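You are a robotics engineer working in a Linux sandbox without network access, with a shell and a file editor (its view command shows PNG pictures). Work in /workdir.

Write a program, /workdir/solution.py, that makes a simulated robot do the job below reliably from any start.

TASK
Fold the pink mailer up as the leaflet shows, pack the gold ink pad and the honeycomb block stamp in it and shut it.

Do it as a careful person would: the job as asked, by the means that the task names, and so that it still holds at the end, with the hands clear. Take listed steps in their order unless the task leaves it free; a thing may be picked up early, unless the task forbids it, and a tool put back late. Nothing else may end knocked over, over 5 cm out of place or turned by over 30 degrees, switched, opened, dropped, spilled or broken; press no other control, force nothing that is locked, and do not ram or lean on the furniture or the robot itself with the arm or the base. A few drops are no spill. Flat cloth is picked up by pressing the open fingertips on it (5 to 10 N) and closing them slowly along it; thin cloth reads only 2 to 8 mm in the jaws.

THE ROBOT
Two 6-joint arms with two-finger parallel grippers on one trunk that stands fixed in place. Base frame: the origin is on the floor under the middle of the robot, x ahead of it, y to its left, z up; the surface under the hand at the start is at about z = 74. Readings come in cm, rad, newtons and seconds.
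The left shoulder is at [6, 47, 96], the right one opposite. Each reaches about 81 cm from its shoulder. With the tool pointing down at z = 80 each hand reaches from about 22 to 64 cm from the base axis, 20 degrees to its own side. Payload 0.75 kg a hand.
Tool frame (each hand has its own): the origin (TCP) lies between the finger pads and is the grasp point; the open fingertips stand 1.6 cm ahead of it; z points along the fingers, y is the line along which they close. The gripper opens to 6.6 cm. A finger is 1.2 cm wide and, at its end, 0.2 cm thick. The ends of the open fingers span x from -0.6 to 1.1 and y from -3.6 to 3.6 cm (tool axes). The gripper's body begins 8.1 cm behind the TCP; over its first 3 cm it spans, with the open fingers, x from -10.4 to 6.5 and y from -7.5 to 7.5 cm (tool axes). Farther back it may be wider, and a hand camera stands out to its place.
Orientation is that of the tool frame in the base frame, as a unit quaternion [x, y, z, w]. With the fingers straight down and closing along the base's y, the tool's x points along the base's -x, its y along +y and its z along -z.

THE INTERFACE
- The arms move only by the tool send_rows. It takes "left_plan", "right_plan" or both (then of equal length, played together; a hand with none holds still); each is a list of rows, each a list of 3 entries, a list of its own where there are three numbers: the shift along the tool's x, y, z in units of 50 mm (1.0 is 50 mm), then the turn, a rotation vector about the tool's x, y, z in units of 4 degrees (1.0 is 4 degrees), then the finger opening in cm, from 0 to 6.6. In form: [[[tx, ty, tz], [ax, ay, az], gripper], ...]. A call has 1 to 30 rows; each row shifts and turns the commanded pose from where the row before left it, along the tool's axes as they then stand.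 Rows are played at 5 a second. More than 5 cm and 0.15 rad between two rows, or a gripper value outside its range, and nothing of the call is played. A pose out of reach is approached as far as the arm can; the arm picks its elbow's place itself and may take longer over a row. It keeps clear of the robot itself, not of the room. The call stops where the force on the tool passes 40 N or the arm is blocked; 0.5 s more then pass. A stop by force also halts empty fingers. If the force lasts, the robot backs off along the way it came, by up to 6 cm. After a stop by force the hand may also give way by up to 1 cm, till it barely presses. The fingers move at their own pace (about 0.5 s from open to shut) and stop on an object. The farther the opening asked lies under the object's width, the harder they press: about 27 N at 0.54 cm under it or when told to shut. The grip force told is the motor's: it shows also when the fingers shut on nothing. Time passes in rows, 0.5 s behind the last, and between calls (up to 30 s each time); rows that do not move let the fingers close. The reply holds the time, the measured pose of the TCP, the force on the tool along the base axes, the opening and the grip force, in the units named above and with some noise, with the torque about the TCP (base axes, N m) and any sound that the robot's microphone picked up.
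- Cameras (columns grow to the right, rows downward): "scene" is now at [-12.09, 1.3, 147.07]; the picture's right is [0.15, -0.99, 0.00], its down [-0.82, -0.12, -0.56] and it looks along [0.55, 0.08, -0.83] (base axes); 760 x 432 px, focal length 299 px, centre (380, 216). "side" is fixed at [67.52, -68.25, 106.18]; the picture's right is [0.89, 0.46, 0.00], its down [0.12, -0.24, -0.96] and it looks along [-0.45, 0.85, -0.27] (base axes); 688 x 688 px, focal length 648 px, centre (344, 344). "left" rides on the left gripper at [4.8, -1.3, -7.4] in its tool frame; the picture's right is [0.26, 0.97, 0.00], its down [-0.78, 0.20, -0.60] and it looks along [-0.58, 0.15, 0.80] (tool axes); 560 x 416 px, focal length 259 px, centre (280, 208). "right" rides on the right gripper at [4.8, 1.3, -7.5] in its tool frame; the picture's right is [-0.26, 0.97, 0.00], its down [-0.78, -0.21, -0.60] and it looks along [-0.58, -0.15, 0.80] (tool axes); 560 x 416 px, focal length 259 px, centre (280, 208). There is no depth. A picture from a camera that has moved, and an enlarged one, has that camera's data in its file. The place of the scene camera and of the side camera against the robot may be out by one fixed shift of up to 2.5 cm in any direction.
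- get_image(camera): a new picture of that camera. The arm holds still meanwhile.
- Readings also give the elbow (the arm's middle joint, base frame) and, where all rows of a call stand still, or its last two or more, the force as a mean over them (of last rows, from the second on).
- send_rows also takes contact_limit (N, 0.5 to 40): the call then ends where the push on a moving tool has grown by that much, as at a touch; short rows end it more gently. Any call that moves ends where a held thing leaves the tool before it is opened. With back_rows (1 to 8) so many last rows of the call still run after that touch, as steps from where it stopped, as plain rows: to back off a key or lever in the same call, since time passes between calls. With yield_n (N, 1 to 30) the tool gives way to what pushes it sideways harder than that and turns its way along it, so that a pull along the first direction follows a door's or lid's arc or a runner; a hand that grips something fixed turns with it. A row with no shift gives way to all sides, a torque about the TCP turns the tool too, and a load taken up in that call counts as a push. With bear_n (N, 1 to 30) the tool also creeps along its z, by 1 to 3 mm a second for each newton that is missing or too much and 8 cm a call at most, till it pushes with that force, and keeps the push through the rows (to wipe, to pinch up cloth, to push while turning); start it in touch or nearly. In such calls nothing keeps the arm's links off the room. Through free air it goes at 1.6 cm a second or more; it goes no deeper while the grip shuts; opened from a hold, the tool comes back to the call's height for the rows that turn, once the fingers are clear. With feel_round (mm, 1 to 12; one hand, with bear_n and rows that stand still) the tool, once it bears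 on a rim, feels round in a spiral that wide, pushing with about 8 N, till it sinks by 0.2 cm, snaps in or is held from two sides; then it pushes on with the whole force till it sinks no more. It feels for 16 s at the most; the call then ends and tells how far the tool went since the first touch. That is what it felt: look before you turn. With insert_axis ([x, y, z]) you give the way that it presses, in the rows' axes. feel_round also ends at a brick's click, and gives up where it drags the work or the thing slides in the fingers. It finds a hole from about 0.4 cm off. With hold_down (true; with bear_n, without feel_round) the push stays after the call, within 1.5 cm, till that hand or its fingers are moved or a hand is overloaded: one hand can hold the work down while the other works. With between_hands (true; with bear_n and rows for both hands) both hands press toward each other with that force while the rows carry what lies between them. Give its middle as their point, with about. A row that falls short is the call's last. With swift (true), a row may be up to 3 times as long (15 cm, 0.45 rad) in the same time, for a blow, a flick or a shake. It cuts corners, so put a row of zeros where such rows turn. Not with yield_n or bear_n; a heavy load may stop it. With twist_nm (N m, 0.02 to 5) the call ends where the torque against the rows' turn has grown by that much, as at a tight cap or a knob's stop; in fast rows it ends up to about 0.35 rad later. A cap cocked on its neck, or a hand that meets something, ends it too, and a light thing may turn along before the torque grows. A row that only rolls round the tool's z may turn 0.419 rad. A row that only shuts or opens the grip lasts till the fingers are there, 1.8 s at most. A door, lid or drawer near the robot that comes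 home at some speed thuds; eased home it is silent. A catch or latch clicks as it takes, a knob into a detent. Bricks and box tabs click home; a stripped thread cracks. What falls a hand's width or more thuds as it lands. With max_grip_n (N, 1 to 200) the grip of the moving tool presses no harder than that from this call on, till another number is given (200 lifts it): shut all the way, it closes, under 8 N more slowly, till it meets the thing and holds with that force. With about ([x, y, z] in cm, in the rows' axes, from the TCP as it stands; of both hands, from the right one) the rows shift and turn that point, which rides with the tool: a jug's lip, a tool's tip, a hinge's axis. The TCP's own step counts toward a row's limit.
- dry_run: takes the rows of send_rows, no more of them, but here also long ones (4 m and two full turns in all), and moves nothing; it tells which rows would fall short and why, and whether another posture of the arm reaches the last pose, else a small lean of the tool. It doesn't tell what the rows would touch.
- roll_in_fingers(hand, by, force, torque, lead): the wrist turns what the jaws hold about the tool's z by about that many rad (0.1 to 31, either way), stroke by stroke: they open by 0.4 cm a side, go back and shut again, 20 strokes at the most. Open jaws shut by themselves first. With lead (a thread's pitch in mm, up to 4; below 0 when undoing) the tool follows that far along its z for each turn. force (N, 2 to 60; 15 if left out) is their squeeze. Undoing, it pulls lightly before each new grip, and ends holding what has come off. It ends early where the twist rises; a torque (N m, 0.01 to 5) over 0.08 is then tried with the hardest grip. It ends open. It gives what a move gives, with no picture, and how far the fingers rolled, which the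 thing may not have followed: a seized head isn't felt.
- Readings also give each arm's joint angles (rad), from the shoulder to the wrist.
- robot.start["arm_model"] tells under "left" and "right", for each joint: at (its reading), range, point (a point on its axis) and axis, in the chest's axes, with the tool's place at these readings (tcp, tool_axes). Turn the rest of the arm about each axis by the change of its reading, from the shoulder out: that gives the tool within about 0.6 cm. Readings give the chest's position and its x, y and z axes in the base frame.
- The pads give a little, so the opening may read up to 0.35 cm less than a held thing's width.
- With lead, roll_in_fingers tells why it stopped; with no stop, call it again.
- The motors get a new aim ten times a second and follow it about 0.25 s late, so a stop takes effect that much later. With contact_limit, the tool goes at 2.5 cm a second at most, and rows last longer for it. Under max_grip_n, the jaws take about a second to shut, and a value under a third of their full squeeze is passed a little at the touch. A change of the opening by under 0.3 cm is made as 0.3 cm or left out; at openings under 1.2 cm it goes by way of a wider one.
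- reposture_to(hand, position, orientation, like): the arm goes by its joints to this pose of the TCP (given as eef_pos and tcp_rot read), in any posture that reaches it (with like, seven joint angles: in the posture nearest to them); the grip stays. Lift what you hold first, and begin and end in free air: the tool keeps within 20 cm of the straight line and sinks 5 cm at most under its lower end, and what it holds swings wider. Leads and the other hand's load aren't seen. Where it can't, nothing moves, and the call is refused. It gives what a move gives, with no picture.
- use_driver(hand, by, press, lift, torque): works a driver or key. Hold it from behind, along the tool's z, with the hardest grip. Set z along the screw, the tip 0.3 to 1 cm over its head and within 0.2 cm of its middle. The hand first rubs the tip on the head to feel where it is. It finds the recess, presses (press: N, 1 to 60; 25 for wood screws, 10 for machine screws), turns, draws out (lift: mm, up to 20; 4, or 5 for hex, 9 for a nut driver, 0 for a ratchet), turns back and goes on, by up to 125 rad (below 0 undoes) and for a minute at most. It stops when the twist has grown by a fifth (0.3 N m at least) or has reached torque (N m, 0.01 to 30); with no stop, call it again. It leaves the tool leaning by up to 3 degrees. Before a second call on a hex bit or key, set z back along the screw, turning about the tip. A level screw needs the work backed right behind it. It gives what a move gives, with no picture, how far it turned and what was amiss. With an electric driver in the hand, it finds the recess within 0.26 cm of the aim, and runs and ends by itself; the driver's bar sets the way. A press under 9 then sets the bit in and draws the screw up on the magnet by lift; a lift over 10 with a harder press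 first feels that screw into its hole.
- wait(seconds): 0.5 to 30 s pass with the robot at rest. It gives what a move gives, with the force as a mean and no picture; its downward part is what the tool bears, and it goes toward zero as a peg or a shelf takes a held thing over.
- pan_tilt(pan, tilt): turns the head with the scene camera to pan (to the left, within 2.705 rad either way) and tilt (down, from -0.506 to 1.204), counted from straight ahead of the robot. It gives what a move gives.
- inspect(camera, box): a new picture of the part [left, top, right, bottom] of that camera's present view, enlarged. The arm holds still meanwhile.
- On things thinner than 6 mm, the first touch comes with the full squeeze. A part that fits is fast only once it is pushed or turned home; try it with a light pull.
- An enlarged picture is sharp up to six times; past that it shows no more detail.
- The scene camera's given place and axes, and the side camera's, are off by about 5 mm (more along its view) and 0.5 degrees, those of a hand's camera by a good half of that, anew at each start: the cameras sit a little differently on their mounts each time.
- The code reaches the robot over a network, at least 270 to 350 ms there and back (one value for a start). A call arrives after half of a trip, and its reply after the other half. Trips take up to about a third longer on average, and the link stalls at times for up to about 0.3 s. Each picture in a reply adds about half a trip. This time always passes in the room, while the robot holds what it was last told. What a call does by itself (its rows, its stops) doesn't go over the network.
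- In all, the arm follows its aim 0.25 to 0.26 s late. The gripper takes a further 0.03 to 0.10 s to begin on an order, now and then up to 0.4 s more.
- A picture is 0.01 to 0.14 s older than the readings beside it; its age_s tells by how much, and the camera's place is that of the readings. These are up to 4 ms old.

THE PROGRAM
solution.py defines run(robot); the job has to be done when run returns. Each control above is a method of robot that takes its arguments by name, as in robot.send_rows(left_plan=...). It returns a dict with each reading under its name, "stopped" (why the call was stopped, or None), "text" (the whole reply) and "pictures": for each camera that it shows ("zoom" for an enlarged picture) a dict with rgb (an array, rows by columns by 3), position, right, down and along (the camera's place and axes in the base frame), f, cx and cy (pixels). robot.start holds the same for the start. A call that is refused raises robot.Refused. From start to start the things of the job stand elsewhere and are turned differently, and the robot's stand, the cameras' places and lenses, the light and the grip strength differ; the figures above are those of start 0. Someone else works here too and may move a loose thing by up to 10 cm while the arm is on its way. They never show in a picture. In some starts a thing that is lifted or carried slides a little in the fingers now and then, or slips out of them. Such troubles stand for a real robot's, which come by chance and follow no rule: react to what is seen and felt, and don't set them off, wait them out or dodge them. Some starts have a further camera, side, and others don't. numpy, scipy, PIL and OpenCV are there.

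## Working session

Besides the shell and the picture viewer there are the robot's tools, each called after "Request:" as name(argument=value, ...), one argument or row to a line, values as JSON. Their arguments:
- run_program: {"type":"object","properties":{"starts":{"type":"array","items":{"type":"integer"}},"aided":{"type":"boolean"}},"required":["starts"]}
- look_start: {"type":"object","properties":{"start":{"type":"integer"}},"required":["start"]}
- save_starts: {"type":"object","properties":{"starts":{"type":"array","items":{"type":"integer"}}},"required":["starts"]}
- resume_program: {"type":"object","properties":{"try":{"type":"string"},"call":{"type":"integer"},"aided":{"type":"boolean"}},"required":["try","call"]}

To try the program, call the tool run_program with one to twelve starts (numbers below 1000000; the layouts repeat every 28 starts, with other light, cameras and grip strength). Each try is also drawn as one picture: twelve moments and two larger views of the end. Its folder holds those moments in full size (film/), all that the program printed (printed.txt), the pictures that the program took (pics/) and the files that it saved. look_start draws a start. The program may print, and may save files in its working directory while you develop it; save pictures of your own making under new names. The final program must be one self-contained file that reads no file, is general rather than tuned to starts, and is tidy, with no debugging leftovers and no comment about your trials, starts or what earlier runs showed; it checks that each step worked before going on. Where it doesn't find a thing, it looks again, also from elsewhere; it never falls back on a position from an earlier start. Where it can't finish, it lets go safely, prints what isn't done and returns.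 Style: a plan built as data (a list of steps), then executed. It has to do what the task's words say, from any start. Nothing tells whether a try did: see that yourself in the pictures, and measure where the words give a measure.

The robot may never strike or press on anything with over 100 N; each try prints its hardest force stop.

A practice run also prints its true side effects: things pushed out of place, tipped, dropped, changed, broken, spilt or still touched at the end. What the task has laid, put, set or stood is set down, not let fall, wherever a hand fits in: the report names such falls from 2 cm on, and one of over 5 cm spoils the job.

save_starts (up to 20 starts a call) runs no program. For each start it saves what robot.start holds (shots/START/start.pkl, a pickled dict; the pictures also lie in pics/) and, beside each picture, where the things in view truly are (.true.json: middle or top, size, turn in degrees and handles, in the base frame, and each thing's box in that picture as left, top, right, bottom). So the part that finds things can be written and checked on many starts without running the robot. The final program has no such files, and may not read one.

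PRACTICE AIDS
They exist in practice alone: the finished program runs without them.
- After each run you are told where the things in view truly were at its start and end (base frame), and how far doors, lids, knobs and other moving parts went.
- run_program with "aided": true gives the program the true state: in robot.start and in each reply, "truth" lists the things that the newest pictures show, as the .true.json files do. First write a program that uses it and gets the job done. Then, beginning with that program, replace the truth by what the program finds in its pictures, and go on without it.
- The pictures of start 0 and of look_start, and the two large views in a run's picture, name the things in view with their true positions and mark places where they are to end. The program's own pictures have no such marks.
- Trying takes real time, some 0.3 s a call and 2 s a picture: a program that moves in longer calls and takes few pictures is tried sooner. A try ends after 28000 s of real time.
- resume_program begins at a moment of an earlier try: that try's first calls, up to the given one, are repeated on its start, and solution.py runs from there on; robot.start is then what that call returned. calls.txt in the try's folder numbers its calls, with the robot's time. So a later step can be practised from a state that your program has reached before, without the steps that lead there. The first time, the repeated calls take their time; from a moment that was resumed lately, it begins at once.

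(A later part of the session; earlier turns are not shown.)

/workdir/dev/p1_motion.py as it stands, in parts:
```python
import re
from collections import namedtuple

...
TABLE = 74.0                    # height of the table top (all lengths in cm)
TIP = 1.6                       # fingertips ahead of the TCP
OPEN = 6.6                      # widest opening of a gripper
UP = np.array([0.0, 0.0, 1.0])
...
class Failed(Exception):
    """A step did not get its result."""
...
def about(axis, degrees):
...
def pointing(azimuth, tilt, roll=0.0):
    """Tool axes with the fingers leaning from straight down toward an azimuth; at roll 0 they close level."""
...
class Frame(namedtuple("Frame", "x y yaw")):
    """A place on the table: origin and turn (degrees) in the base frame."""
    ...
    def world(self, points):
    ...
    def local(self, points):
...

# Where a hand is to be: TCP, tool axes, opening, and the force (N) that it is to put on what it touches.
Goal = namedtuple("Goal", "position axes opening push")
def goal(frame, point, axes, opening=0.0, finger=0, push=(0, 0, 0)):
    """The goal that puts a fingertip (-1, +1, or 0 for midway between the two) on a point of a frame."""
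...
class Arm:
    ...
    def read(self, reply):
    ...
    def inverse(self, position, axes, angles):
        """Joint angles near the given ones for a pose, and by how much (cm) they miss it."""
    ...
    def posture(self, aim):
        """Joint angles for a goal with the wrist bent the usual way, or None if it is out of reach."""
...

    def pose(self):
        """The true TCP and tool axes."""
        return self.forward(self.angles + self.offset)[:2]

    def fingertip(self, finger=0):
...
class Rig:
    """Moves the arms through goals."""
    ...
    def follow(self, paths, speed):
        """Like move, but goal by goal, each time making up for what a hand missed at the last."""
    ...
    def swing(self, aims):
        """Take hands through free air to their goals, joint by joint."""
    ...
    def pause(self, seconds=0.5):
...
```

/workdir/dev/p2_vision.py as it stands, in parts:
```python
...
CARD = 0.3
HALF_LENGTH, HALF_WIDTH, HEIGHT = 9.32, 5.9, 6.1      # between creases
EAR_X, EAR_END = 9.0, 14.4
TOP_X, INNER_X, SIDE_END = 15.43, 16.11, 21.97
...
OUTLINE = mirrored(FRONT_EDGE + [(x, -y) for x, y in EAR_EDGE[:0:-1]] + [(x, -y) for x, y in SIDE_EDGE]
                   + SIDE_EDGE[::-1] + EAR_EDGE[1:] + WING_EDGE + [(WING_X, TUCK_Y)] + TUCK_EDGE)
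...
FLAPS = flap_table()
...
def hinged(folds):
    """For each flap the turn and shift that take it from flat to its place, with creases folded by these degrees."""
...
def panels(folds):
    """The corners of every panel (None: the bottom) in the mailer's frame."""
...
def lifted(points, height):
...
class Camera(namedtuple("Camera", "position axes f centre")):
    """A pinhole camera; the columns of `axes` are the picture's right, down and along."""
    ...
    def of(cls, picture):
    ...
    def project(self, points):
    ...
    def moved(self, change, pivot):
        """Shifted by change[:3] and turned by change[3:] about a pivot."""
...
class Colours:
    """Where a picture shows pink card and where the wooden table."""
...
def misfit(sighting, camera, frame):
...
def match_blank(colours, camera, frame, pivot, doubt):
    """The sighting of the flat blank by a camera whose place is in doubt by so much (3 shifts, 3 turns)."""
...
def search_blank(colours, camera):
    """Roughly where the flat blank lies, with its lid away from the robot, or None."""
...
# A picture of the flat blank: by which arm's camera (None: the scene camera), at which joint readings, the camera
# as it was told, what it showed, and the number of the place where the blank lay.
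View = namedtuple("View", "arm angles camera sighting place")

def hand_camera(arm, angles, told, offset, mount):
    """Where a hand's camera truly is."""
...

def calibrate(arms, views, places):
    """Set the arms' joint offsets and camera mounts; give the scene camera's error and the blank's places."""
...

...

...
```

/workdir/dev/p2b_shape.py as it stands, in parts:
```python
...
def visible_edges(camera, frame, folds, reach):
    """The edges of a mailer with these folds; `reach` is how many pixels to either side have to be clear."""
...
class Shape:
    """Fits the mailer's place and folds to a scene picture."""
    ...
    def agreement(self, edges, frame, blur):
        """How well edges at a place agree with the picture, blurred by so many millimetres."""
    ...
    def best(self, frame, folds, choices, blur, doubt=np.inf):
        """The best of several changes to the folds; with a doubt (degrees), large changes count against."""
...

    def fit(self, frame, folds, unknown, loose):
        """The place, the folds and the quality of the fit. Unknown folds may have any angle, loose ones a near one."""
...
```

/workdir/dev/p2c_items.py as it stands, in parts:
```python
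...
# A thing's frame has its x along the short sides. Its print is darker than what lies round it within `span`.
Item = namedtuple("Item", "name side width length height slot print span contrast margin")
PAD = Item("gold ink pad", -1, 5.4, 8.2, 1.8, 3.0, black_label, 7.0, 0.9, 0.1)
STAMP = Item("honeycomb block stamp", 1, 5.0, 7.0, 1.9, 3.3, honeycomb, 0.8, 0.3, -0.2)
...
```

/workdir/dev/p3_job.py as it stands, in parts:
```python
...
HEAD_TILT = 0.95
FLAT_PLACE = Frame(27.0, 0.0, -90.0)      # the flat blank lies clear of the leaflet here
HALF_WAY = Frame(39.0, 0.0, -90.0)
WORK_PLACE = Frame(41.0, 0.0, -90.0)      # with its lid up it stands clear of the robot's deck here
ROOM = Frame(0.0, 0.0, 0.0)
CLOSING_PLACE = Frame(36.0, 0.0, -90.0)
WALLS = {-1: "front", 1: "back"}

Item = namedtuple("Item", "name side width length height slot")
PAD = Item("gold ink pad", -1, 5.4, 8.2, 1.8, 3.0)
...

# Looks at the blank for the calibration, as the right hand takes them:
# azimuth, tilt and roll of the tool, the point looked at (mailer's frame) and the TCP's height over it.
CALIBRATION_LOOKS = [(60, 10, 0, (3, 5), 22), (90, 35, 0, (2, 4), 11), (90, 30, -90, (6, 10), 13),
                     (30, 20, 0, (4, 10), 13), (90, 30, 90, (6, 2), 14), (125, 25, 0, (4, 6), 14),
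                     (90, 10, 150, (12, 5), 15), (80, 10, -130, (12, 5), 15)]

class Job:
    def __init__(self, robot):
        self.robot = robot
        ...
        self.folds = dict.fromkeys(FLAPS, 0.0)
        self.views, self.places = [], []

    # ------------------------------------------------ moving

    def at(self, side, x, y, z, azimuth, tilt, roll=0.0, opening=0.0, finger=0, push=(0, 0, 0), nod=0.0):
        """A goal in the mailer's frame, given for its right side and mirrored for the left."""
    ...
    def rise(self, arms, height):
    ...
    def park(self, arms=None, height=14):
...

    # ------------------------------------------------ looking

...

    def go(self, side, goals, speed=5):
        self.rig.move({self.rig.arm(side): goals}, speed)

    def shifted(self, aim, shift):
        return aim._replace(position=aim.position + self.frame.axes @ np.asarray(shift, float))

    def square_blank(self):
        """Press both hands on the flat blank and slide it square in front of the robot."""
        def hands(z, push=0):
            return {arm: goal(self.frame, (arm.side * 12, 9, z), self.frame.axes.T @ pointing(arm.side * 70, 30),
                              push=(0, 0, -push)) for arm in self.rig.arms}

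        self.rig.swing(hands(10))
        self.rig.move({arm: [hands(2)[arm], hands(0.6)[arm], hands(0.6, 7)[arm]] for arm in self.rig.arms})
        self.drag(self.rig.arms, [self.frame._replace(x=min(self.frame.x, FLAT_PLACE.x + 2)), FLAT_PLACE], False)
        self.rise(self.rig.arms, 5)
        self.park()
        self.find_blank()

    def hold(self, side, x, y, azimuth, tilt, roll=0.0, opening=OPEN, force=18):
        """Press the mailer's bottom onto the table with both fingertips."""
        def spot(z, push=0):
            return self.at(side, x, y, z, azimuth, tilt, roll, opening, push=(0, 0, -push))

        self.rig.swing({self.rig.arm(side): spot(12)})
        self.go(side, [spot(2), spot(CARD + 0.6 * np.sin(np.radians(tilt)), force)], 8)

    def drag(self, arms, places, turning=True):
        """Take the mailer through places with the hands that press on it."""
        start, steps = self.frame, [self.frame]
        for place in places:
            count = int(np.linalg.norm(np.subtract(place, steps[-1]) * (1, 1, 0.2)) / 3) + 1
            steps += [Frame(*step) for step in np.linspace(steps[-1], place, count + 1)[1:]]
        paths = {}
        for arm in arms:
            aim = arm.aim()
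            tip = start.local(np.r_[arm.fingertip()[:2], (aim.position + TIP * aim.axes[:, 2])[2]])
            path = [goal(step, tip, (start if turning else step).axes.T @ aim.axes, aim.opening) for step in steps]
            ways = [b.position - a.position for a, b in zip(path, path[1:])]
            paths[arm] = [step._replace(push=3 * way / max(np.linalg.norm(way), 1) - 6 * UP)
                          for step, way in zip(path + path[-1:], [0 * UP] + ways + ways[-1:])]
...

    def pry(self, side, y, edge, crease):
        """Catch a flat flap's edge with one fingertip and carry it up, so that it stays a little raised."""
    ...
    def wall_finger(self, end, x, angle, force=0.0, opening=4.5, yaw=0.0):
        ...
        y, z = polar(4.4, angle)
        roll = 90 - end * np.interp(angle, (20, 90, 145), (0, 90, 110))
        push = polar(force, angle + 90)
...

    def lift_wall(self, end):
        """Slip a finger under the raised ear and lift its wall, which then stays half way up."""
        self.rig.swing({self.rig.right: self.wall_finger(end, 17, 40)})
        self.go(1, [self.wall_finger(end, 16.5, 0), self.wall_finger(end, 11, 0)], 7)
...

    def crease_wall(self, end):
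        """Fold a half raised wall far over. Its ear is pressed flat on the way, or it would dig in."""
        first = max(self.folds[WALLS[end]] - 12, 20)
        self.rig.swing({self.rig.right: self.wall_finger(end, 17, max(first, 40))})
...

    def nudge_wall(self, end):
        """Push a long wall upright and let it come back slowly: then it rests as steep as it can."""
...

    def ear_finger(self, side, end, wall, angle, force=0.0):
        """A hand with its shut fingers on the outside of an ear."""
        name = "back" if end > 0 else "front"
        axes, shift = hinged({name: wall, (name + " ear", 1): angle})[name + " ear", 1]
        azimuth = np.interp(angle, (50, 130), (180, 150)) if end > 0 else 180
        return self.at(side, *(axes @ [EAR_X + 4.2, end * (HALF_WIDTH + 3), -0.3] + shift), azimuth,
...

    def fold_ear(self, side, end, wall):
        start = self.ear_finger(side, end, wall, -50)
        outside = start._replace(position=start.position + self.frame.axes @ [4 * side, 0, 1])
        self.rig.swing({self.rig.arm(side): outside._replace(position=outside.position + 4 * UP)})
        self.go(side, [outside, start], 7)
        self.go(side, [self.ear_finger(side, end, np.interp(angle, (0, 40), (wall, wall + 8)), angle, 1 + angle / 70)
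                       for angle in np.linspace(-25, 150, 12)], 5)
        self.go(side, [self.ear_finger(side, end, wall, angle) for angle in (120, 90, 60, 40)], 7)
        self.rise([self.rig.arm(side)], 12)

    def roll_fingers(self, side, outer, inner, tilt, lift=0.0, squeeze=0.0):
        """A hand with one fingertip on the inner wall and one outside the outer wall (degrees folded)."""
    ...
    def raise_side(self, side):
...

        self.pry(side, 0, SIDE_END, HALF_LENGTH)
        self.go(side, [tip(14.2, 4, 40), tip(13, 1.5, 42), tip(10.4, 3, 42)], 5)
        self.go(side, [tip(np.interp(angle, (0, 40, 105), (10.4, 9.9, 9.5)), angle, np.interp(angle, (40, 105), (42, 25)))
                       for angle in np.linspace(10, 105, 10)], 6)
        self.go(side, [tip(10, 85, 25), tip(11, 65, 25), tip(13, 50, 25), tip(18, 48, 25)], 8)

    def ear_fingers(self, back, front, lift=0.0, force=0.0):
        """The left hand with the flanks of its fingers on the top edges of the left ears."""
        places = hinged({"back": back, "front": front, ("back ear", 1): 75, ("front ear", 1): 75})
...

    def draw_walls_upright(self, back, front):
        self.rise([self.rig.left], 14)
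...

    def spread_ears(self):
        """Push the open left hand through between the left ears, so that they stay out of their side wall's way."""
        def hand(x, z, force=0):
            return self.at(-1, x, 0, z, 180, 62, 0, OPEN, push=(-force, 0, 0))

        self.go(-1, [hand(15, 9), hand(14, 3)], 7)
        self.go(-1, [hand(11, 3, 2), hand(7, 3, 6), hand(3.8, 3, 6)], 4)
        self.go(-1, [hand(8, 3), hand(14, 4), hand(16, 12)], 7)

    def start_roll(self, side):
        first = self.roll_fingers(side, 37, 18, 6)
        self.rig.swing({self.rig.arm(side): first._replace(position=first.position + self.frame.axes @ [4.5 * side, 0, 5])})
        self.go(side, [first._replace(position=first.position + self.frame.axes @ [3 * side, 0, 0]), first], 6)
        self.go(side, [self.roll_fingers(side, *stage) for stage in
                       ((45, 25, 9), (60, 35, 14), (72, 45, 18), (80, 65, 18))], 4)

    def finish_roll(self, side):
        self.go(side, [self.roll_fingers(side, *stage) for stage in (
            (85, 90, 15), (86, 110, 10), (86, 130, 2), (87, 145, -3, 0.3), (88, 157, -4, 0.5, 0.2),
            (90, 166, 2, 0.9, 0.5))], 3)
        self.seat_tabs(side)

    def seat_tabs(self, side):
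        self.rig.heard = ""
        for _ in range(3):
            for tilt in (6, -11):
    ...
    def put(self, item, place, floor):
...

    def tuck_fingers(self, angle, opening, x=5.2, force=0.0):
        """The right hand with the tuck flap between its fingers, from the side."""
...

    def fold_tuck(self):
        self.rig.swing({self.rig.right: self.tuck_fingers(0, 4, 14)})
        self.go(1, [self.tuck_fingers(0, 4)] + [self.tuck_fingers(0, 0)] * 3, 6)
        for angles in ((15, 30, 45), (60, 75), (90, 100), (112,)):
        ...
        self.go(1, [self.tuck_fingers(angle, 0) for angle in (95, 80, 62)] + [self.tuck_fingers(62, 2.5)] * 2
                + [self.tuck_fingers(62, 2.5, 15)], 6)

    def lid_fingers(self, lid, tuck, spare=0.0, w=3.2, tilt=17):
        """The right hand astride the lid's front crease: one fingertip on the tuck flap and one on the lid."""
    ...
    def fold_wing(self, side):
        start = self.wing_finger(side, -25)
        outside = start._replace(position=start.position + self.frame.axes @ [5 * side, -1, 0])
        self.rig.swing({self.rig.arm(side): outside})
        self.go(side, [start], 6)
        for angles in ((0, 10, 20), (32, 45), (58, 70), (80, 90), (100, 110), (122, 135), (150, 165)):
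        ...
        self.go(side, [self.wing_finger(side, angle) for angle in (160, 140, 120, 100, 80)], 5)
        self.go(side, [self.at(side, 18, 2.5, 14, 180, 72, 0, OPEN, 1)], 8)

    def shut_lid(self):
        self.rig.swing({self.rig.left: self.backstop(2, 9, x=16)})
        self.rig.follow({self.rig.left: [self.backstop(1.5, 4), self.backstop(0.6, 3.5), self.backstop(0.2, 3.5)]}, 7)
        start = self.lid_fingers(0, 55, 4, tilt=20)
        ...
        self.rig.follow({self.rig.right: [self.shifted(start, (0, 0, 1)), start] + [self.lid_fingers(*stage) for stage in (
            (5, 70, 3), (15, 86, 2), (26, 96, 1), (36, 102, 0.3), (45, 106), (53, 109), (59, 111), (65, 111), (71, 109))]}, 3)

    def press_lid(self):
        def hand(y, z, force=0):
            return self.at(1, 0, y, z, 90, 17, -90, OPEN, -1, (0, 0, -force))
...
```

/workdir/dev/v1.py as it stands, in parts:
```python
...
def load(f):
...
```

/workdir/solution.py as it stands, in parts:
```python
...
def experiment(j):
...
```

```bash
cd /workdir/dev; cat clear.py c2.py v1.py | cut -c1-260
```

```text
import pickle,numpy as np
for f in ('p1_motion.py','p2_vision.py','p2b_shape.py','p3_job.py'): exec(open('/workdir/dev/'+f).read())
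np.set_printoptions(precision=1,suppress=True,linewidth=200)
class FakeRobot: start=pickle.load(open('/workdir/shots/3/start.pkl','rb'))
j=Job(FakeRobot); j.frame=WORK_PLACE
def box(x0,x1,y0,y1,h0,h1):
    g=np.stack(np.meshgrid(*[np.linspace(a,b,max(2,int(abs(b-a)/.6)+1)) for a,b in ((x0,x1),(y0,y1),(h0,h1))]),-1).reshape(-1,3); return g
def hand(o,side):
    P={}
    for f in (-1,1):
        pts=[]
        for h in np.arange(0,9.1,.3):
            hh=min(h,6.3); pts.append(box(-.6-.29*hh,.6+.29*hh,f*(o/2+max(0,hh-2)*.13),f*(o/2+.2+.36*hh),h,h))
        P['f%+d'%f]=np.vstack(pts)
    P['rail']=box(-2,2,-7.5,7.5,9.1,12); P['cam']=box(2,6.3,side*1.3-1,side*1.3+1,9.1,11.4)
    P['dummy']=np.vstack([box(-4,-7,-1.5,1.5,13,15.5),box(-7,-10,-2.5,2.5,12,15.5),box(-9,-11.5,-2.5,2.5,11.3,14)]); P['wrist']=box(-4,2,-3,3,12,24)
    return {k:v*[1,1,-1]+[0,0,TIP] for k,v in P.items()}
def cloud(g,side): return {k:j.frame.local(v@g.axes.T+g.position) for k,v in hand(g.opening,side).items()}
def check(tag,goals,folds,lim=1.0):
    from scipy.spatial import cKDTree
    pl=hinged(folds); out=[]; C={s:cloud(g,s) for s,g in goals.items()}
    for s,g in goals.items():
        q=j.rig.arm(s).posture(g); out.append('%s q=%s'%('LR'[s>0],None if q is None else np.round(np.degrees(q)).astype(int)))
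        for k,p in C[s].items():
            if p[:,2].min()<lim and k[0]!='f': out.append('%s/table %.1f'%(k,p[:,2].min()))
            w=j.frame.world(p); d=np.hypot(np.maximum(w[:,0]-18,0),np.maximum(w[:,2]-83.3,0)).min()
            if d<lim+.5: out.append('%s/deck %.1f'%(k,d))
            for n,(A,t) in pl.items():
                if n is None: continue
                l=(p-t)@A; near=l[np.abs(l[:,2]-.15)<lim+.2]; poly=np.float32(FLAPS[n][3])
                if len(near):
                    d=np.array([np.hypot(max(0,-cv2.pointPolygonTest(poly,(float(x),float(y)),True)),z-.15) for x,y,z in near])-.15
                    if d.min()<lim:
                        ins=np.array([cv2.pointPolygonTest(poly,(float(x),float(y)),False)>0 for x,y,z in near]); z=near[ins,2]-.15
                        thru=len(z) and z.min()<-.3 and z.max()>.3
                        out.append('%s/%s %s'%(k,n if isinstance(n,str) else n[0]+'LR'[n[1]>0],'THRU' if thru else '%.1f'%d.min()))
    if len(C)==2:
        d=cKDTree(np.vstack(list(C[1].values()))).query(np.vstack(list(C[-1].values())))[0].min()
        out.append('hands %.1f'%d)
    print(tag,'|',', '.join(out))
exec(open('clear.py').read())
for x0 in (34,36):
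 j.frame=Frame(x0,0,-90)
 for az,tilt,roll,X,Y,o in [(125,45,180,1,-1.5,6.6),(135,45,180,0,-3.3,4),(145,45,180,0,-3.3,4),(150,45,180,1,-3.8,3),(110,50,0,0,-3,6.6),(120,52,0,0,-3.5,5),(135,52,0,0,-3.5,4)]:
    g=j.at(-1,X,Y,.72,az,tilt,roll,o); q=j.rig.left.posture(g); C=cloud(g,-1); out=[]
    for k,p in C.items():
        r=np.hypot(p[:,1]-5.9,p[:,2]); a=np.degrees(np.arctan2(p[:,2],p[:,1]-5.9))
        m=(np.abs(p[:,0])<8.4)&(r<23); m2=(np.abs(p[:,0])<13.4)&(r<17)&~m
        out.append('%s %s/%s'%(k,'%d@%d'%(a[m].min(),r[m][a[m].argmin()]) if m.any() else '-', '%d'%a[m2].min() if m2.any() else '-'))
    w=j.frame.world(np.vstack(list(C.values()))); d=np.hypot(np.maximum(w[:,0]-18,0),np.maximum(w[:,2]-83.3,0)).min()
    print(x0,az,tilt,roll,X,Y,o,'q5',None if q is None else np.round(np.degrees(q[3:])),'deck %.1f minz %.1f'%(d,min(p[:,2].min() for k,p in C.items() if k[0]!='f')),' '.join(out))
import pickle,glob,sys,time
for f in ('p1_motion.py','p2_vision.py','p2b_shape.py'): exec(open('/workdir/dev/'+f).read())
def load(f):
    d=pickle.load(open(f,'rb')); return d,Colours(cv2.imdecode(d['jpg'],1)),Camera(*d['cam'])
def draw(col,cam,fr,folds,k=2):
    im=cv2.resize(col.rgb,None,fx=k,fy=k,interpolation=cv2.INTER_CUBIC); e=visible_edges(cam,fr,folds,2)
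    for P,c in ((e.outline,(0,255,0)),(e.cuts,(0,0,255))):
        for p in cam.project(fr.world(P)): cv2.circle(im,(int(p[0]*k),int(p[1]*k)),1,c,-1)
    return im
if __name__=='__main__':
    rows=[]
    for n in sys.argv[1:]:
        d,col,cam=load(glob.glob('/workdir/runs/054_start3/ob_%s*'%n)[0]); S=Shape(col,cam); t=time.time(); sc=S.score(Frame(*d['frame']),d['folds'],2); t=time.time(); sc=S.score(Frame(*d['frame']),d['folds'],2); print(sc,time.time()-t,S.scale,len(EDGE_POINT))
        g=lambda a:cv2.cvtColor(np.uint8(np.clip(a*100+110,0,255)),cv2.COLOR_GRAY2RGB)[:,130:630]
        rows.append(np.hstack([draw(col,cam,Frame(*d['frame']),d['folds'])[:,260:1260],np.vstack([g(S.votes),g(S.dashes)])]))
    cv2.imwrite('m1.png',np.vstack(rows)[...,::-1])
```

```bash
cd /workdir/dev; cp p3_job.py p3_job_054.py; python3 - <<'E'
s=open('p3_job.py').read()
def cut(s,a,b,new):
    i=s.index(a); k=s.index(b,i) if b else len(s); return s[:i]+new+s[k:]
s=cut(s,'Item = namedtuple','# Looks at the blank','''EARS = {-1: "front ear", 1: "back ear"}
GRASP = 0.7                               # height of the fingertips over the foot of a thing that they hold
LIKENESS = 0.5                            # a thing's print has to match this well

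# Places for the left hand to press the bottom down, out of the right hand's way:
# x and y, azimuth, tilt and roll of the tool, opening and force.
HOLD_AT_FRONT = (0, -3.8, 270, 5, 0, OPEN, 18)
HOLD_ASLANT = (1, -2.2, 125, 45, 180, OPEN, 13)
HOLD_AT_BACK = (1, 2.3, 90, 14, 180, OPEN, 18)
HOLD_BETWEEN_WALLS = (1.5, 0, 180, 12, 180, 4, 18)
HOLD_FOR_NUDGING = (-0.5, 0, 180, 18, 180, 3, 18)
HOLD_FOR_ROLLING = (3, -2, 180, 18, 180, 2, 18)

''')
s=s.replace('WALLS = {-1: "front", 1: "back"}\n\n','WALLS = {-1: "front", 1: "back"}\n')
s=s.replace('''class Job:
''','''def apart(a, b):
    """How far two places differ (cm), a degree counting as 0.4 cm."""
    return np.linalg.norm(np.subtract(a, b) * (1, 1, 0.4))


def between(a, b):
    """Places from one to another, a few cm apart."""
    return [Frame(*place) for place in np.linspace(a, b, int(np.linalg.norm(np.subtract(b, a) * (1, 1, 0.2)) / 3) + 2)]


def square(centre, half):
    return ROOM.world([(centre[0] + x, centre[1] + y, 0) for x in (-half, half) for y in (-half, half)])


def clearance(blank, place):
    """How far a place lies outside the flat blank (cm)."""
    return -cv2.pointPolygonTest(np.float32(OUTLINE), tuple(blank.local((*place[:2], TABLE))[:2]), True)


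class Job:
''')
s=s.replace('''        self.views, self.places = [], []

''','''        self.calibrated = False
        self.lying = {}                   # where each thing was last seen
        self.packed = set()

''',1)
s=cut(s,'    # ------------------------------------------------ looking','    def pry(','''    def go(self, side, goals, speed=5):
        self.rig.move({self.rig.arm(side): goals}, speed)

    def shifted(self, aim, shift):
        return aim._replace(position=aim.position + self.frame.axes @ np.asarray(shift, float))

    def let_go(self, side, opening):
        aim = self.rig.arm(side).aim()._replace(push=np.zeros(3))
        self.go(side, [aim, aim._replace(opening=opening), aim._replace(opening=opening)])

    def back_off(self):
        """Draw the hands out backward from wherever they are, the one that presses down last."""
        for arm in sorted(self.rig.arms, key=lambda arm: -arm.push[2]):
            if arm.fingertip()[2] < TABLE + 20:
                aim = Goal(*arm.pose(), min(arm.width + 1, OPEN), np.zeros(3))
                self.go(arm.side, [aim, aim])
                for _ in range(3):
                    aim = aim._replace(position=aim.position - 3 * aim.axes[:, 2])
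                    if arm.reaches([aim], arm.target):
                        self.go(arm.side, [aim])

    # ------------------------------------------------ looking

    def scene(self, corners):
        """An enlarged scene picture that holds these points: its colours and the camera as told."""
        pixels = self.corrected(self.overview).project(corners)
        size = 2 * self.overview.centre
        middle = (pixels.min(0) + pixels.max(0)) / 2
        half = min((np.ptp(pixels, axis=0) / size).max(), 1) * size / 2
        middle = np.clip(middle, half, size - half)
        box = [int(v) for v in np.r_[middle - half, middle + half]]
        picture = self.robot.inspect(camera="scene", box=box)["pictures"]["zoom"]
        return Colours(picture["rgb"]), Camera.of(picture)

    def corrected(self, told):
        return told.moved(self.scene_error, told.position)

    def hand_picture(self, arm):
        """A picture of a hand's camera once the arm is at rest: its colours, the camera as told and as it is."""
        self.rig.pause()
        picture = self.robot.get_image(camera=arm.name)["pictures"][arm.name]
        told = Camera.of(picture)
        return Colours(picture["rgb"]), told, hand_camera(arm, arm.angles, told, arm.offset, arm.mount)

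    def look(self, expected=None, settled=False):
        """Find the mailer's place and folds anew. `expected` gives the flaps that were worked on."""
        expected = expected or {}
        folds = {**self.folds, **expected}
        loose = [] if settled else springy_flaps(folds)
        for _ in range(3):
            corners = self.frame.world(np.vstack([*panels(self.folds).values(), *panels(folds).values()]))
            colours, told = self.scene(np.vstack([corners + shift for shift in square((0, 0), 3) - TABLE * UP]))
            frame, found, quality = Shape(colours, self.corrected(told)).fit(self.frame, folds, list(expected), loose)
            shift, self.frame = apart(frame, self.frame), frame
            if shift < 3:
                break
        if quality < 0.1:
            raise Failed("the mailer is not clearly seen")
        self.folds = found
        return shift

    def find_blank(self):
        """Find the flat blank with the scene camera: its rough place and the view of it."""
        colours, told = self.scene(ROOM.world([(15, -45, 0), (15, 45, 0), (70, 0, 0)]))
        frame = search_blank(colours, told)
        if frame is None:
            raise Failed("the flat mailer is not to be seen")
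        colours, told = self.scene(frame.world(lifted(OUTLINE * 1.15, 0)))
        sighting = match_blank(colours, told, frame, frame.world((0, 0, 0)), np.array([1, 1, 1.5, 0.01, 0.01, 0.04]))
        if sighting is None:
            raise Failed("the mailer's outline is not clear")
        return frame, View(None, None, told, sighting)

    def view_blank_by_hand(self, arm):
        views = []
        for azimuth, tilt, roll, point, height in CALIBRATION_LOOKS:
            axes = pointing(arm.side * azimuth, tilt, arm.side * roll)
            sight = axes @ [-0.35, 0, 0.93]
            position = self.frame.world((arm.side * point[0], point[1], 0)) + sight * height / sight[2]
            position[0] = np.clip(position[0], 27, 46)
            while arm.posture(Goal(position, axes, OPEN, np.zeros(3))) is None and arm.side * position[1] > -30:
                position[1] -= 2 * arm.side
            self.rig.swing({arm: Goal(position, axes, OPEN, np.zeros(3))})
            colours, told, camera = self.hand_picture(arm)
            sighting = match_blank(colours, camera, self.frame, arm.pose()[0], np.array([1.5, 1.5, 0.7, 0.05, 0.05, 0.05]))
            if sighting is not None:
                views.append(View(arm, arm.angles, told, sighting))
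        self.park([arm])
        if len(views) < 5:
            raise Failed(f"the {arm.name} hand's camera does not show the mailer")
        return views

    def spot_item(self, item, centre, reach, floor=0.0):
        """Where the camera of a thing's hand shows it near a point, or None."""
        colours, _, camera = self.hand_picture(self.rig.arm(item.side))
        place, likeness = match_item(item, colours.rgb, camera, centre, reach, floor)
        return place if likeness > LIKENESS else None

    def find_item(self, item):
        """Find a thing on the table: with the scene camera, else with its hand's camera from above."""
        for centre in ((42, -item.side * 34), (40, 0)):
            colours, told = self.scene(square(centre, 24))
            place, likeness = match_item(item, colours.rgb, self.corrected(told), centre, 22)
            if likeness > LIKENESS:
                self.lying[item] = place
                return place
        for x, y in ((32, 32), (44, 32), (40, 48), (28, 48)):
            self.rig.swing({self.rig.arm(item.side): self.item_hand(Frame(x, -item.side * y, -90 + 60 * item.side), 0, 20, OPEN)})
            place = self.spot_item(item, (x, -item.side * y), 16)
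            if place is not None:
                self.lying[item] = place
                return place
        raise Failed(f"the {item.name} is not to be seen")

    # ------------------------------------------------ getting ready

    def calibrate_hands(self):
        """Look at the flat blank with all cameras, to learn how the arms' readings and the cameras are off."""
        self.park()
        self.robot.pan_tilt(pan=0.0, tilt=HEAD_TILT)
        self.overview = Camera.of(self.robot.get_image(camera="scene")["pictures"]["scene"])
        rough, view = self.find_blank()
        views = [view]
        self.scene_error, self.frame, _ = calibrate(self.rig.arms, views, rough)
        for arm in self.rig.arms:
            views += self.view_blank_by_hand(arm)
            self.scene_error, self.frame, rest = calibrate(self.rig.arms, views, rough)
        self.calibrated = self.look() < 0.7 and rest < 0.6

    def in_the_way(self, item):
        if item not in self.lying:
            return True
        place = self.lying[item]
        return abs(place.y) < 34 or min(clearance(blank, place) for blank in between(self.frame, FLAT_PLACE)) < 5

    def set_aside(self, item):
        self.find_item(item)
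        if self.in_the_way(item):
            places = [Frame(x, -item.side * y, -90) for y in (37, 40, 43, 46) for x in (36, 31)]
            target = max(places, key=lambda place: min(6.5, *(clearance(blank, place)
                                                              for blank in between(self.frame, FLAT_PLACE))))
            self.move_item(item, target, self.put_on_table)

    def square_blank(self):
        """Press both hands on the flat blank and slide it square in front of the robot."""
        def hands(z, push=0):
            return {arm: goal(self.frame, (arm.side * 12, 9, z), self.frame.axes.T @ pointing(arm.side * 70, 30),
                              push=(0, 0, -push)) for arm in self.rig.arms}

        self.approach(lambda: hands(10))
        self.rig.move({arm: [hands(2)[arm], hands(0.6)[arm], hands(0.6, 7)[arm]] for arm in self.rig.arms})
        self.drag(self.rig.arms, [self.frame._replace(x=min(self.frame.x, FLAT_PLACE.x + 2)), FLAT_PLACE], False)

    # ------------------------------------------------ holding and sliding

    def approach(self, aims):
        """Bring hands over the mailer, and follow it if it has been moved meanwhile."""
        for _ in range(3):
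            self.rig.swing(aims())
            if self.look(settled=True) < 1:
                return
        raise Failed("the mailer does not stay in its place")

    def hold(self, side, x, y, azimuth, tilt, roll, opening, force):
        """Press the mailer's bottom onto the table with both fingertips."""
        def spot(z, push=0):
            return self.at(side, x, y, z, azimuth, tilt, roll, opening, push=(0, 0, -push))

        self.approach(lambda: {self.rig.arm(side): spot(12)})
        self.go(side, [spot(2), spot(CARD + 0.6 * np.sin(np.radians(tilt)), force)], 8)
        self.look(settled=True)

    def hold_side_wall(self, side):
        """Pinch a locked side wall and press it down."""
        def hand(z, opening, push=0):
            return self.at(side, 8.9, 0, z, 180, 0, -90, opening, push=(0, 0, -push), nod=8)

        self.approach(lambda: {self.rig.arm(side): hand(12, 3.5)})
        self.go(side, [hand(2.3, 3.5)] + [hand(2.3, 0)] * 3 + [hand(2.3, 0, 10)], 6)
        self.look(settled=True)

    def hold_front_wall(self, side):
        def hand(z, opening, push=0):
            return self.at(side, 0.6, -HALF_WIDTH + 0.1, z, 180, 15, 180, opening, push=(0, 0, -push))

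        self.approach(lambda: {self.rig.arm(side): hand(12, 3)})
        self.go(side, [hand(2.9, 3)] + [hand(2.9, 0)] * 3 + [hand(2.9, 0, 12)], 6)
        self.look(settled=True)

    def drag(self, arms, places, turning=True):
        """Take the mailer through places with the hands that press on it."""
        start, steps = self.frame, [self.frame]
        for place in places:
            steps += between(steps[-1], place)[1:]
        paths = {}
        for arm in arms:
            aim = arm.aim()
            tip = start.local(np.r_[arm.fingertip()[:2], (aim.position + TIP * aim.axes[:, 2])[2]])
            path = [goal(step, tip, (start if turning else step).axes.T @ aim.axes, aim.opening) for step in steps]
            ways = [b.position - a.position for a, b in zip(path, path[1:])]
            paths[arm] = [step._replace(push=3 * way / max(np.linalg.norm(way), 1) - 6 * UP)
                          for step, way in zip(path + path[-1:], [0 * UP] + ways + ways[-1:])]
        self.rig.follow(paths, 5)
        self.rig.move({arm: [arm.aim()._replace(position=np.r_[arm.pose()[0][:2], arm.aim().position[2]], push=-6 * UP)]
                       for arm in arms})
        self.frame = places[-1]

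    def slide(self, place, hold):
        self.hold(-1, *hold)
        self.drag([self.rig.left], [place])

    def slide_box(self, place):
        self.hold_front_wall(-1)
        self.drag([self.rig.left], [place])
        self.let_go(-1, 2)

    # ------------------------------------------------ front and back wall

''')
s=s.replace('''    def lift_wall(self, end):
        """Slip a finger under the raised ear and lift its wall, which then stays half way up."""
''','''    def lift_wall(self, end, hold):
        """Pry an ear up, slip a finger under it and lift its wall, which then stays half way up."""
        ear = EARS[end], 1
        self.hold(-1, *hold)
        for _ in range(3):
            if self.folds[ear] < 13:
                self.pry(1, end * 8.6, EAR_END, EAR_X)
                self.rise([self.rig.right], 9)
                self.look({ear: 18}, settled=True)
        if self.folds[ear] < 6:
            raise Failed("the ear stays flat")
''')
s=s.replace('''    def crease_wall(self, end):
        """Fold a half raised wall far over. Its ear is pressed flat on the way, or it would dig in."""
''','''    def crease_wall(self, end, hold):
        """Fold a half raised wall far over. Its ear is pressed flat on the way, or it would dig in."""
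        self.hold(-1, *hold)
''')
s=s.replace("(0, 90, 110))","(0, 90, 105 + 5 * end))")
s=cut(s,'    def nudge_wall','    def ear_finger(','''    def nudge_walls(self):
        """Push the long walls upright and let them come back slowly: then they rest as steep as they can."""
        self.hold(-1, *HOLD_FOR_NUDGING)
        self.rig.swing({self.rig.right: self.at(1, 7, -10, 12, 180, 30)})
        self.go(1, [self.at(1, 7, y, z, 180, 30, push=(0, force, 0)) for y, z, force in (
            (-10, 4.5, 0), (-6, 4.8, 2), (-10, 4.5, 0), (-10, 12, 0))] + [self.at(1, 18, -10, 13, 180, 40)], 6)
        self.rig.swing({self.rig.right: self.at(1, 19, 11, 13, 180, 52)})
        self.go(1, [self.at(1, x, y, z, azimuth, 52, push=(0, -force, 0)) for x, y, z, azimuth, force in (
            (16, 11.5, 2.5, 180, 0), (8.2, 11, 2.2, 180, 0), (7.6, 6.2, 4, 198, 4), (8.2, 11, 2.5, 180, 0),
            (16, 11.5, 4, 180, 0), (20, 11, 14, 180, 0))], 6)

    # ------------------------------------------------ ears

''')
s=s.replace('''        name = "back" if end > 0 else "front"
        axes, shift = hinged({name: wall, (name + " ear", 1): angle})[name + " ear", 1]
''','''        axes, shift = hinged({WALLS[end]: wall, (EARS[end], 1): angle})[EARS[end], 1]
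''')
s=s.replace('''    def fold_ear(self, side, end, wall):
        start = self.ear_finger(side, end, wall, -50)
        outside = start._replace(position=start.position + self.frame.axes @ [4 * side, 0, 1])
        self.rig.swing({self.rig.arm(side): outside._replace(position=outside.position + 4 * UP)})
        self.go(side, [outside, start], 7)
''','''    def fold_ear(self, side, end):
        self.hold(-side, *HOLD_BETWEEN_WALLS)
        wall = self.folds[WALLS[end]]
        start = self.ear_finger(side, end, wall, -50)
        self.rig.swing({self.rig.arm(side): self.shifted(start, (4 * side, 0, 5))})
        self.go(side, [self.shifted(start, (4 * side, 0, 1)), start], 7)
''')
s=s.replace('''        self.rise([self.rig.arm(side)], 12)

    def roll_fingers''','''
    def spread_ears(self):
        """Push the open left hand through between the left ears, so that they stay out of their side wall's way."""
        def hand(x, z, force=0):
            return self.at(-1, x, 0, z, 180, 62, 0, OPEN, push=(-force, 0, 0))

        self.hold_side_wall(1)
        self.rig.swing({self.rig.left: hand(17, 13)})
        self.go(-1, [hand(15, 9), hand(14, 3)], 7)
        self.go(-1, [hand(11, 3, 2), hand(7, 3, 6), hand(3.8, 3, 6)], 4)
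        self.go(-1, [hand(8, 3), hand(14, 4), hand(16, 12)], 7)
        self.leave_side_wall(1)

    # ------------------------------------------------ side walls

    def hold_for_side(self, side):
        if side > 0:
            self.hold(-1, *HOLD_FOR_ROLLING)
        else:
            self.hold_side_wall(1)

    def leave_side_wall(self, side):
        self.go(side, [self.at(side, 8.9, 0, z, 180, 0, -90, 3, nod=8) for z in (2.5, 13)], 6)

    def roll_fingers''')
s=s.replace('''        self.pry(side, 0, SIDE_END, HALF_LENGTH)
''','''        self.hold_for_side(side)
        self.pry(side, 0, SIDE_END, HALF_LENGTH)
''')
s=s.replace('''tip(13, 50, 25), tip(18, 48, 25)], 8)
''','''tip(13, 50, 25), tip(18, 48, 25)], 8)
        if side < 0:
            self.leave_side_wall(1)
''')
s=cut(s,'    def draw_walls_upright','    def tuck_fingers','''    def draw_walls_upright(self):
        back, front = self.folds["back"], self.folds["front"]
        above = self.ear_fingers(back, front, 6)
        self.rig.swing({self.rig.left: self.shifted(above, (-3, 0, 2))})
        self.go(-1, [above, self.ear_fingers(back, front, 1)], 6)
        self.go(-1, [self.ear_fingers(back + part * (93 - back), front + part * (93 - front), 0, 4 + 8 * part)
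                     for part in (0, 0.33, 0.66, 1)], 2)

    def roll_side(self, side):
        """Roll a half raised side over its ears until the tabs click into the bottom."""
        self.hold_for_side(side)
        first = self.roll_fingers(side, 37, 18, 6)
        self.rig.swing({self.rig.arm(side): self.shifted(first, (4.5 * side, 0, 5))})
        self.go(side, [self.shifted(first, (3 * side, 0, 0)), first], 6)
        self.go(side, [self.roll_fingers(side, *stage) for stage in
                       ((45, 25, 9), (60, 35, 14), (72, 45, 18), (80, 65, 18))], 4)
        if side > 0:
            self.rise([self.rig.left], 14)
            self.folds.update({("outer", 1): 80, ("top", 1): 32, ("inner", 1): 32})
            self.look()
            self.draw_walls_upright()
        self.go(side, [self.roll_fingers(side, *stage) for stage in (
            (85, 90, 15), (86, 110, 10), (86, 130, 2), (87, 145, -3, 0.3), (88, 157, -4, 0.5, 0.2),
            (90, 166, 2, 0.9, 0.5))], 3)
        self.rig.heard = ""
        for _ in range(3):
            for tilt in (6, -11):
                self.go(side, [self.roll_fingers(side, 90, 182, tilt, 1, 1)] * 4, 2)
            if "click" in self.rig.heard:
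                break
        self.go(side, [self.roll_fingers(side, 90, 182, 0, 1, 1)], 2)
        if side > 0:
            self.go(-1, [self.ear_fingers(88, 88, 3)])
            self.rise([self.rig.left], 14)
        else:
            self.leave_side_wall(-1)
        self.leave_side_wall(1)

    # ------------------------------------------------ packing

    def item_hand(self, place, y, z, opening):
        """A hand astride a thing that lies at a place."""
        return goal(place, (0, y, z), pointing(90, 17, 180), opening)

    def grasp_way(self, item, place, target):
        """The place, turned by half turns so that the hand can carry the thing from there to the target."""
        ways = sorted((place._replace(yaw=place.yaw + turn) for turn in (-360, -180, 0, 180, 360)),
                      key=lambda way: abs(way.yaw - target.yaw))
        for way in ways:
            if self.rig.arm(item.side).reaches([self.item_hand(way, 0, z, 0) for z in (10, GRASP)]
                                               + [self.item_hand(step, 0, 4, 0) for step in between(way, target)]):
                return way
        raise Failed(f"the {item.name} is out of reach")

    def holds(self, item):
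        arm = self.rig.arm(item.side)
        return arm.opening < 1 and abs(arm.width - item.width) < 0.6

    def pick(self, item, target):
        """Grasp a thing, looking at it again on the way down. Gives the place where it lay."""
        arm, place = self.rig.arm(item.side), self.grasp_way(item, self.lying[item], target)
        self.rig.swing({arm: self.item_hand(place, 0, 10, OPEN)})
        for height in (10, 4):
            self.rig.follow({arm: [self.item_hand(place, 0.2, height, OPEN)] * 2}, 6)
            seen = self.spot_item(item, place, 6)
            if seen is None or apart(self.grasp_way(item, seen, target), place) > 4:
                raise Failed(f"the {item.name} is not where it was")
            place = self.grasp_way(item, seen, target)
        self.rig.follow({arm: [self.item_hand(place, 0.2, z, OPEN) for z in (3, 2.4, GRASP)]}, 4)
        self.rig.move({arm: [arm.aim()._replace(opening=0)]}, 8, max_grip_n=25)
        self.rig.pause()
        if not self.holds(item):
            raise Failed(f"the {item.name} is not in the hand")
        return place

    def carry(self, item, goals, speed):
        self.rig.move({self.rig.arm(item.side): goals}, speed, carrying=True)
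        if not self.holds(item):
            raise Failed(f"the {item.name} has slipped out of the hand")

    def release(self, item, place, y, floor):
        """Set a thing down, which is held `y` from its middle."""
        arm, gap = self.rig.arm(item.side), item.width + 0.6
        self.carry(item, [self.item_hand(place, y, floor + GRASP - 0.1, 0)], 4)
        self.rig.move({arm: [self.item_hand(place, y, floor + GRASP - 0.1, gap)] * 3}, 20, max_grip_n=200)
        self.go(item.side, [self.item_hand(place, y - 0.3, 3, gap), self.item_hand(place, y - 1.3, 9, gap)], 5)

    def move_item(self, item, target, put):
        """Carry a thing low over the table to a target and put it away from there."""
        place = self.pick(item, target)
        try:
            self.carry(item, [self.item_hand(step, 0.2, 4, 0) for step in between(place, target)], 10)
            put(item, target)
        except Failed:
            if self.holds(item):
                self.rise([self.rig.arm(item.side)], 11)
                self.carry(item, [self.item_hand(target, 0.2, 9.5, 0)], 8)
                self.release(item, target, 0.2, 0)
            raise

    def put_on_table(self, item, place):
        self.release(item, place, 0.2, 0)
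        self.lying[item] = self.spot_item(item, place, 4) or self.lying[item]

    def beside_box(self, item, x, y):
        return Frame(*self.frame.world((item.side * x, y, 0))[:2], self.frame.yaw)

    def put_in_box(self, item, _):
        arm = self.rig.arm(item.side)
        self.carry(item, [self.item_hand(self.beside_box(item, 19, -3), 0.2, 10, 0)], 8)
        self.rig.pause()
        tip = arm.fingertip()
        held = self.spot_item(item, tip, 3, tip[2] - TABLE - GRASP)
        if held is None:
            raise Failed(f"the {item.name} has turned in the hand")
        y = (tip[:2] - held[:2]) @ self.frame.axes[:2, 1]
        self.look(settled=True)
        slot = self.beside_box(item, item.slot, 0.3)
        self.carry(item, [self.item_hand(slot, y - 1.8, 10, 0)], 8)
        self.carry(item, [self.item_hand(slot, y - 0.5, 8, 0)], 4)
        self.release(item, slot, y, CARD)
        seen = self.spot_item(item, slot, 3, CARD)
        self.go(item.side, [self.item_hand(self.beside_box(item, 26, -3), 0, 13, item.width + 0.6)], 12)
        if seen is not None:
            self.packed.add(item)

    def pack(self, item):
        self.find_item(item)
        self.move_item(item, self.beside_box(item, 26, -3), self.put_in_box)

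    # ------------------------------------------------ lid

''')
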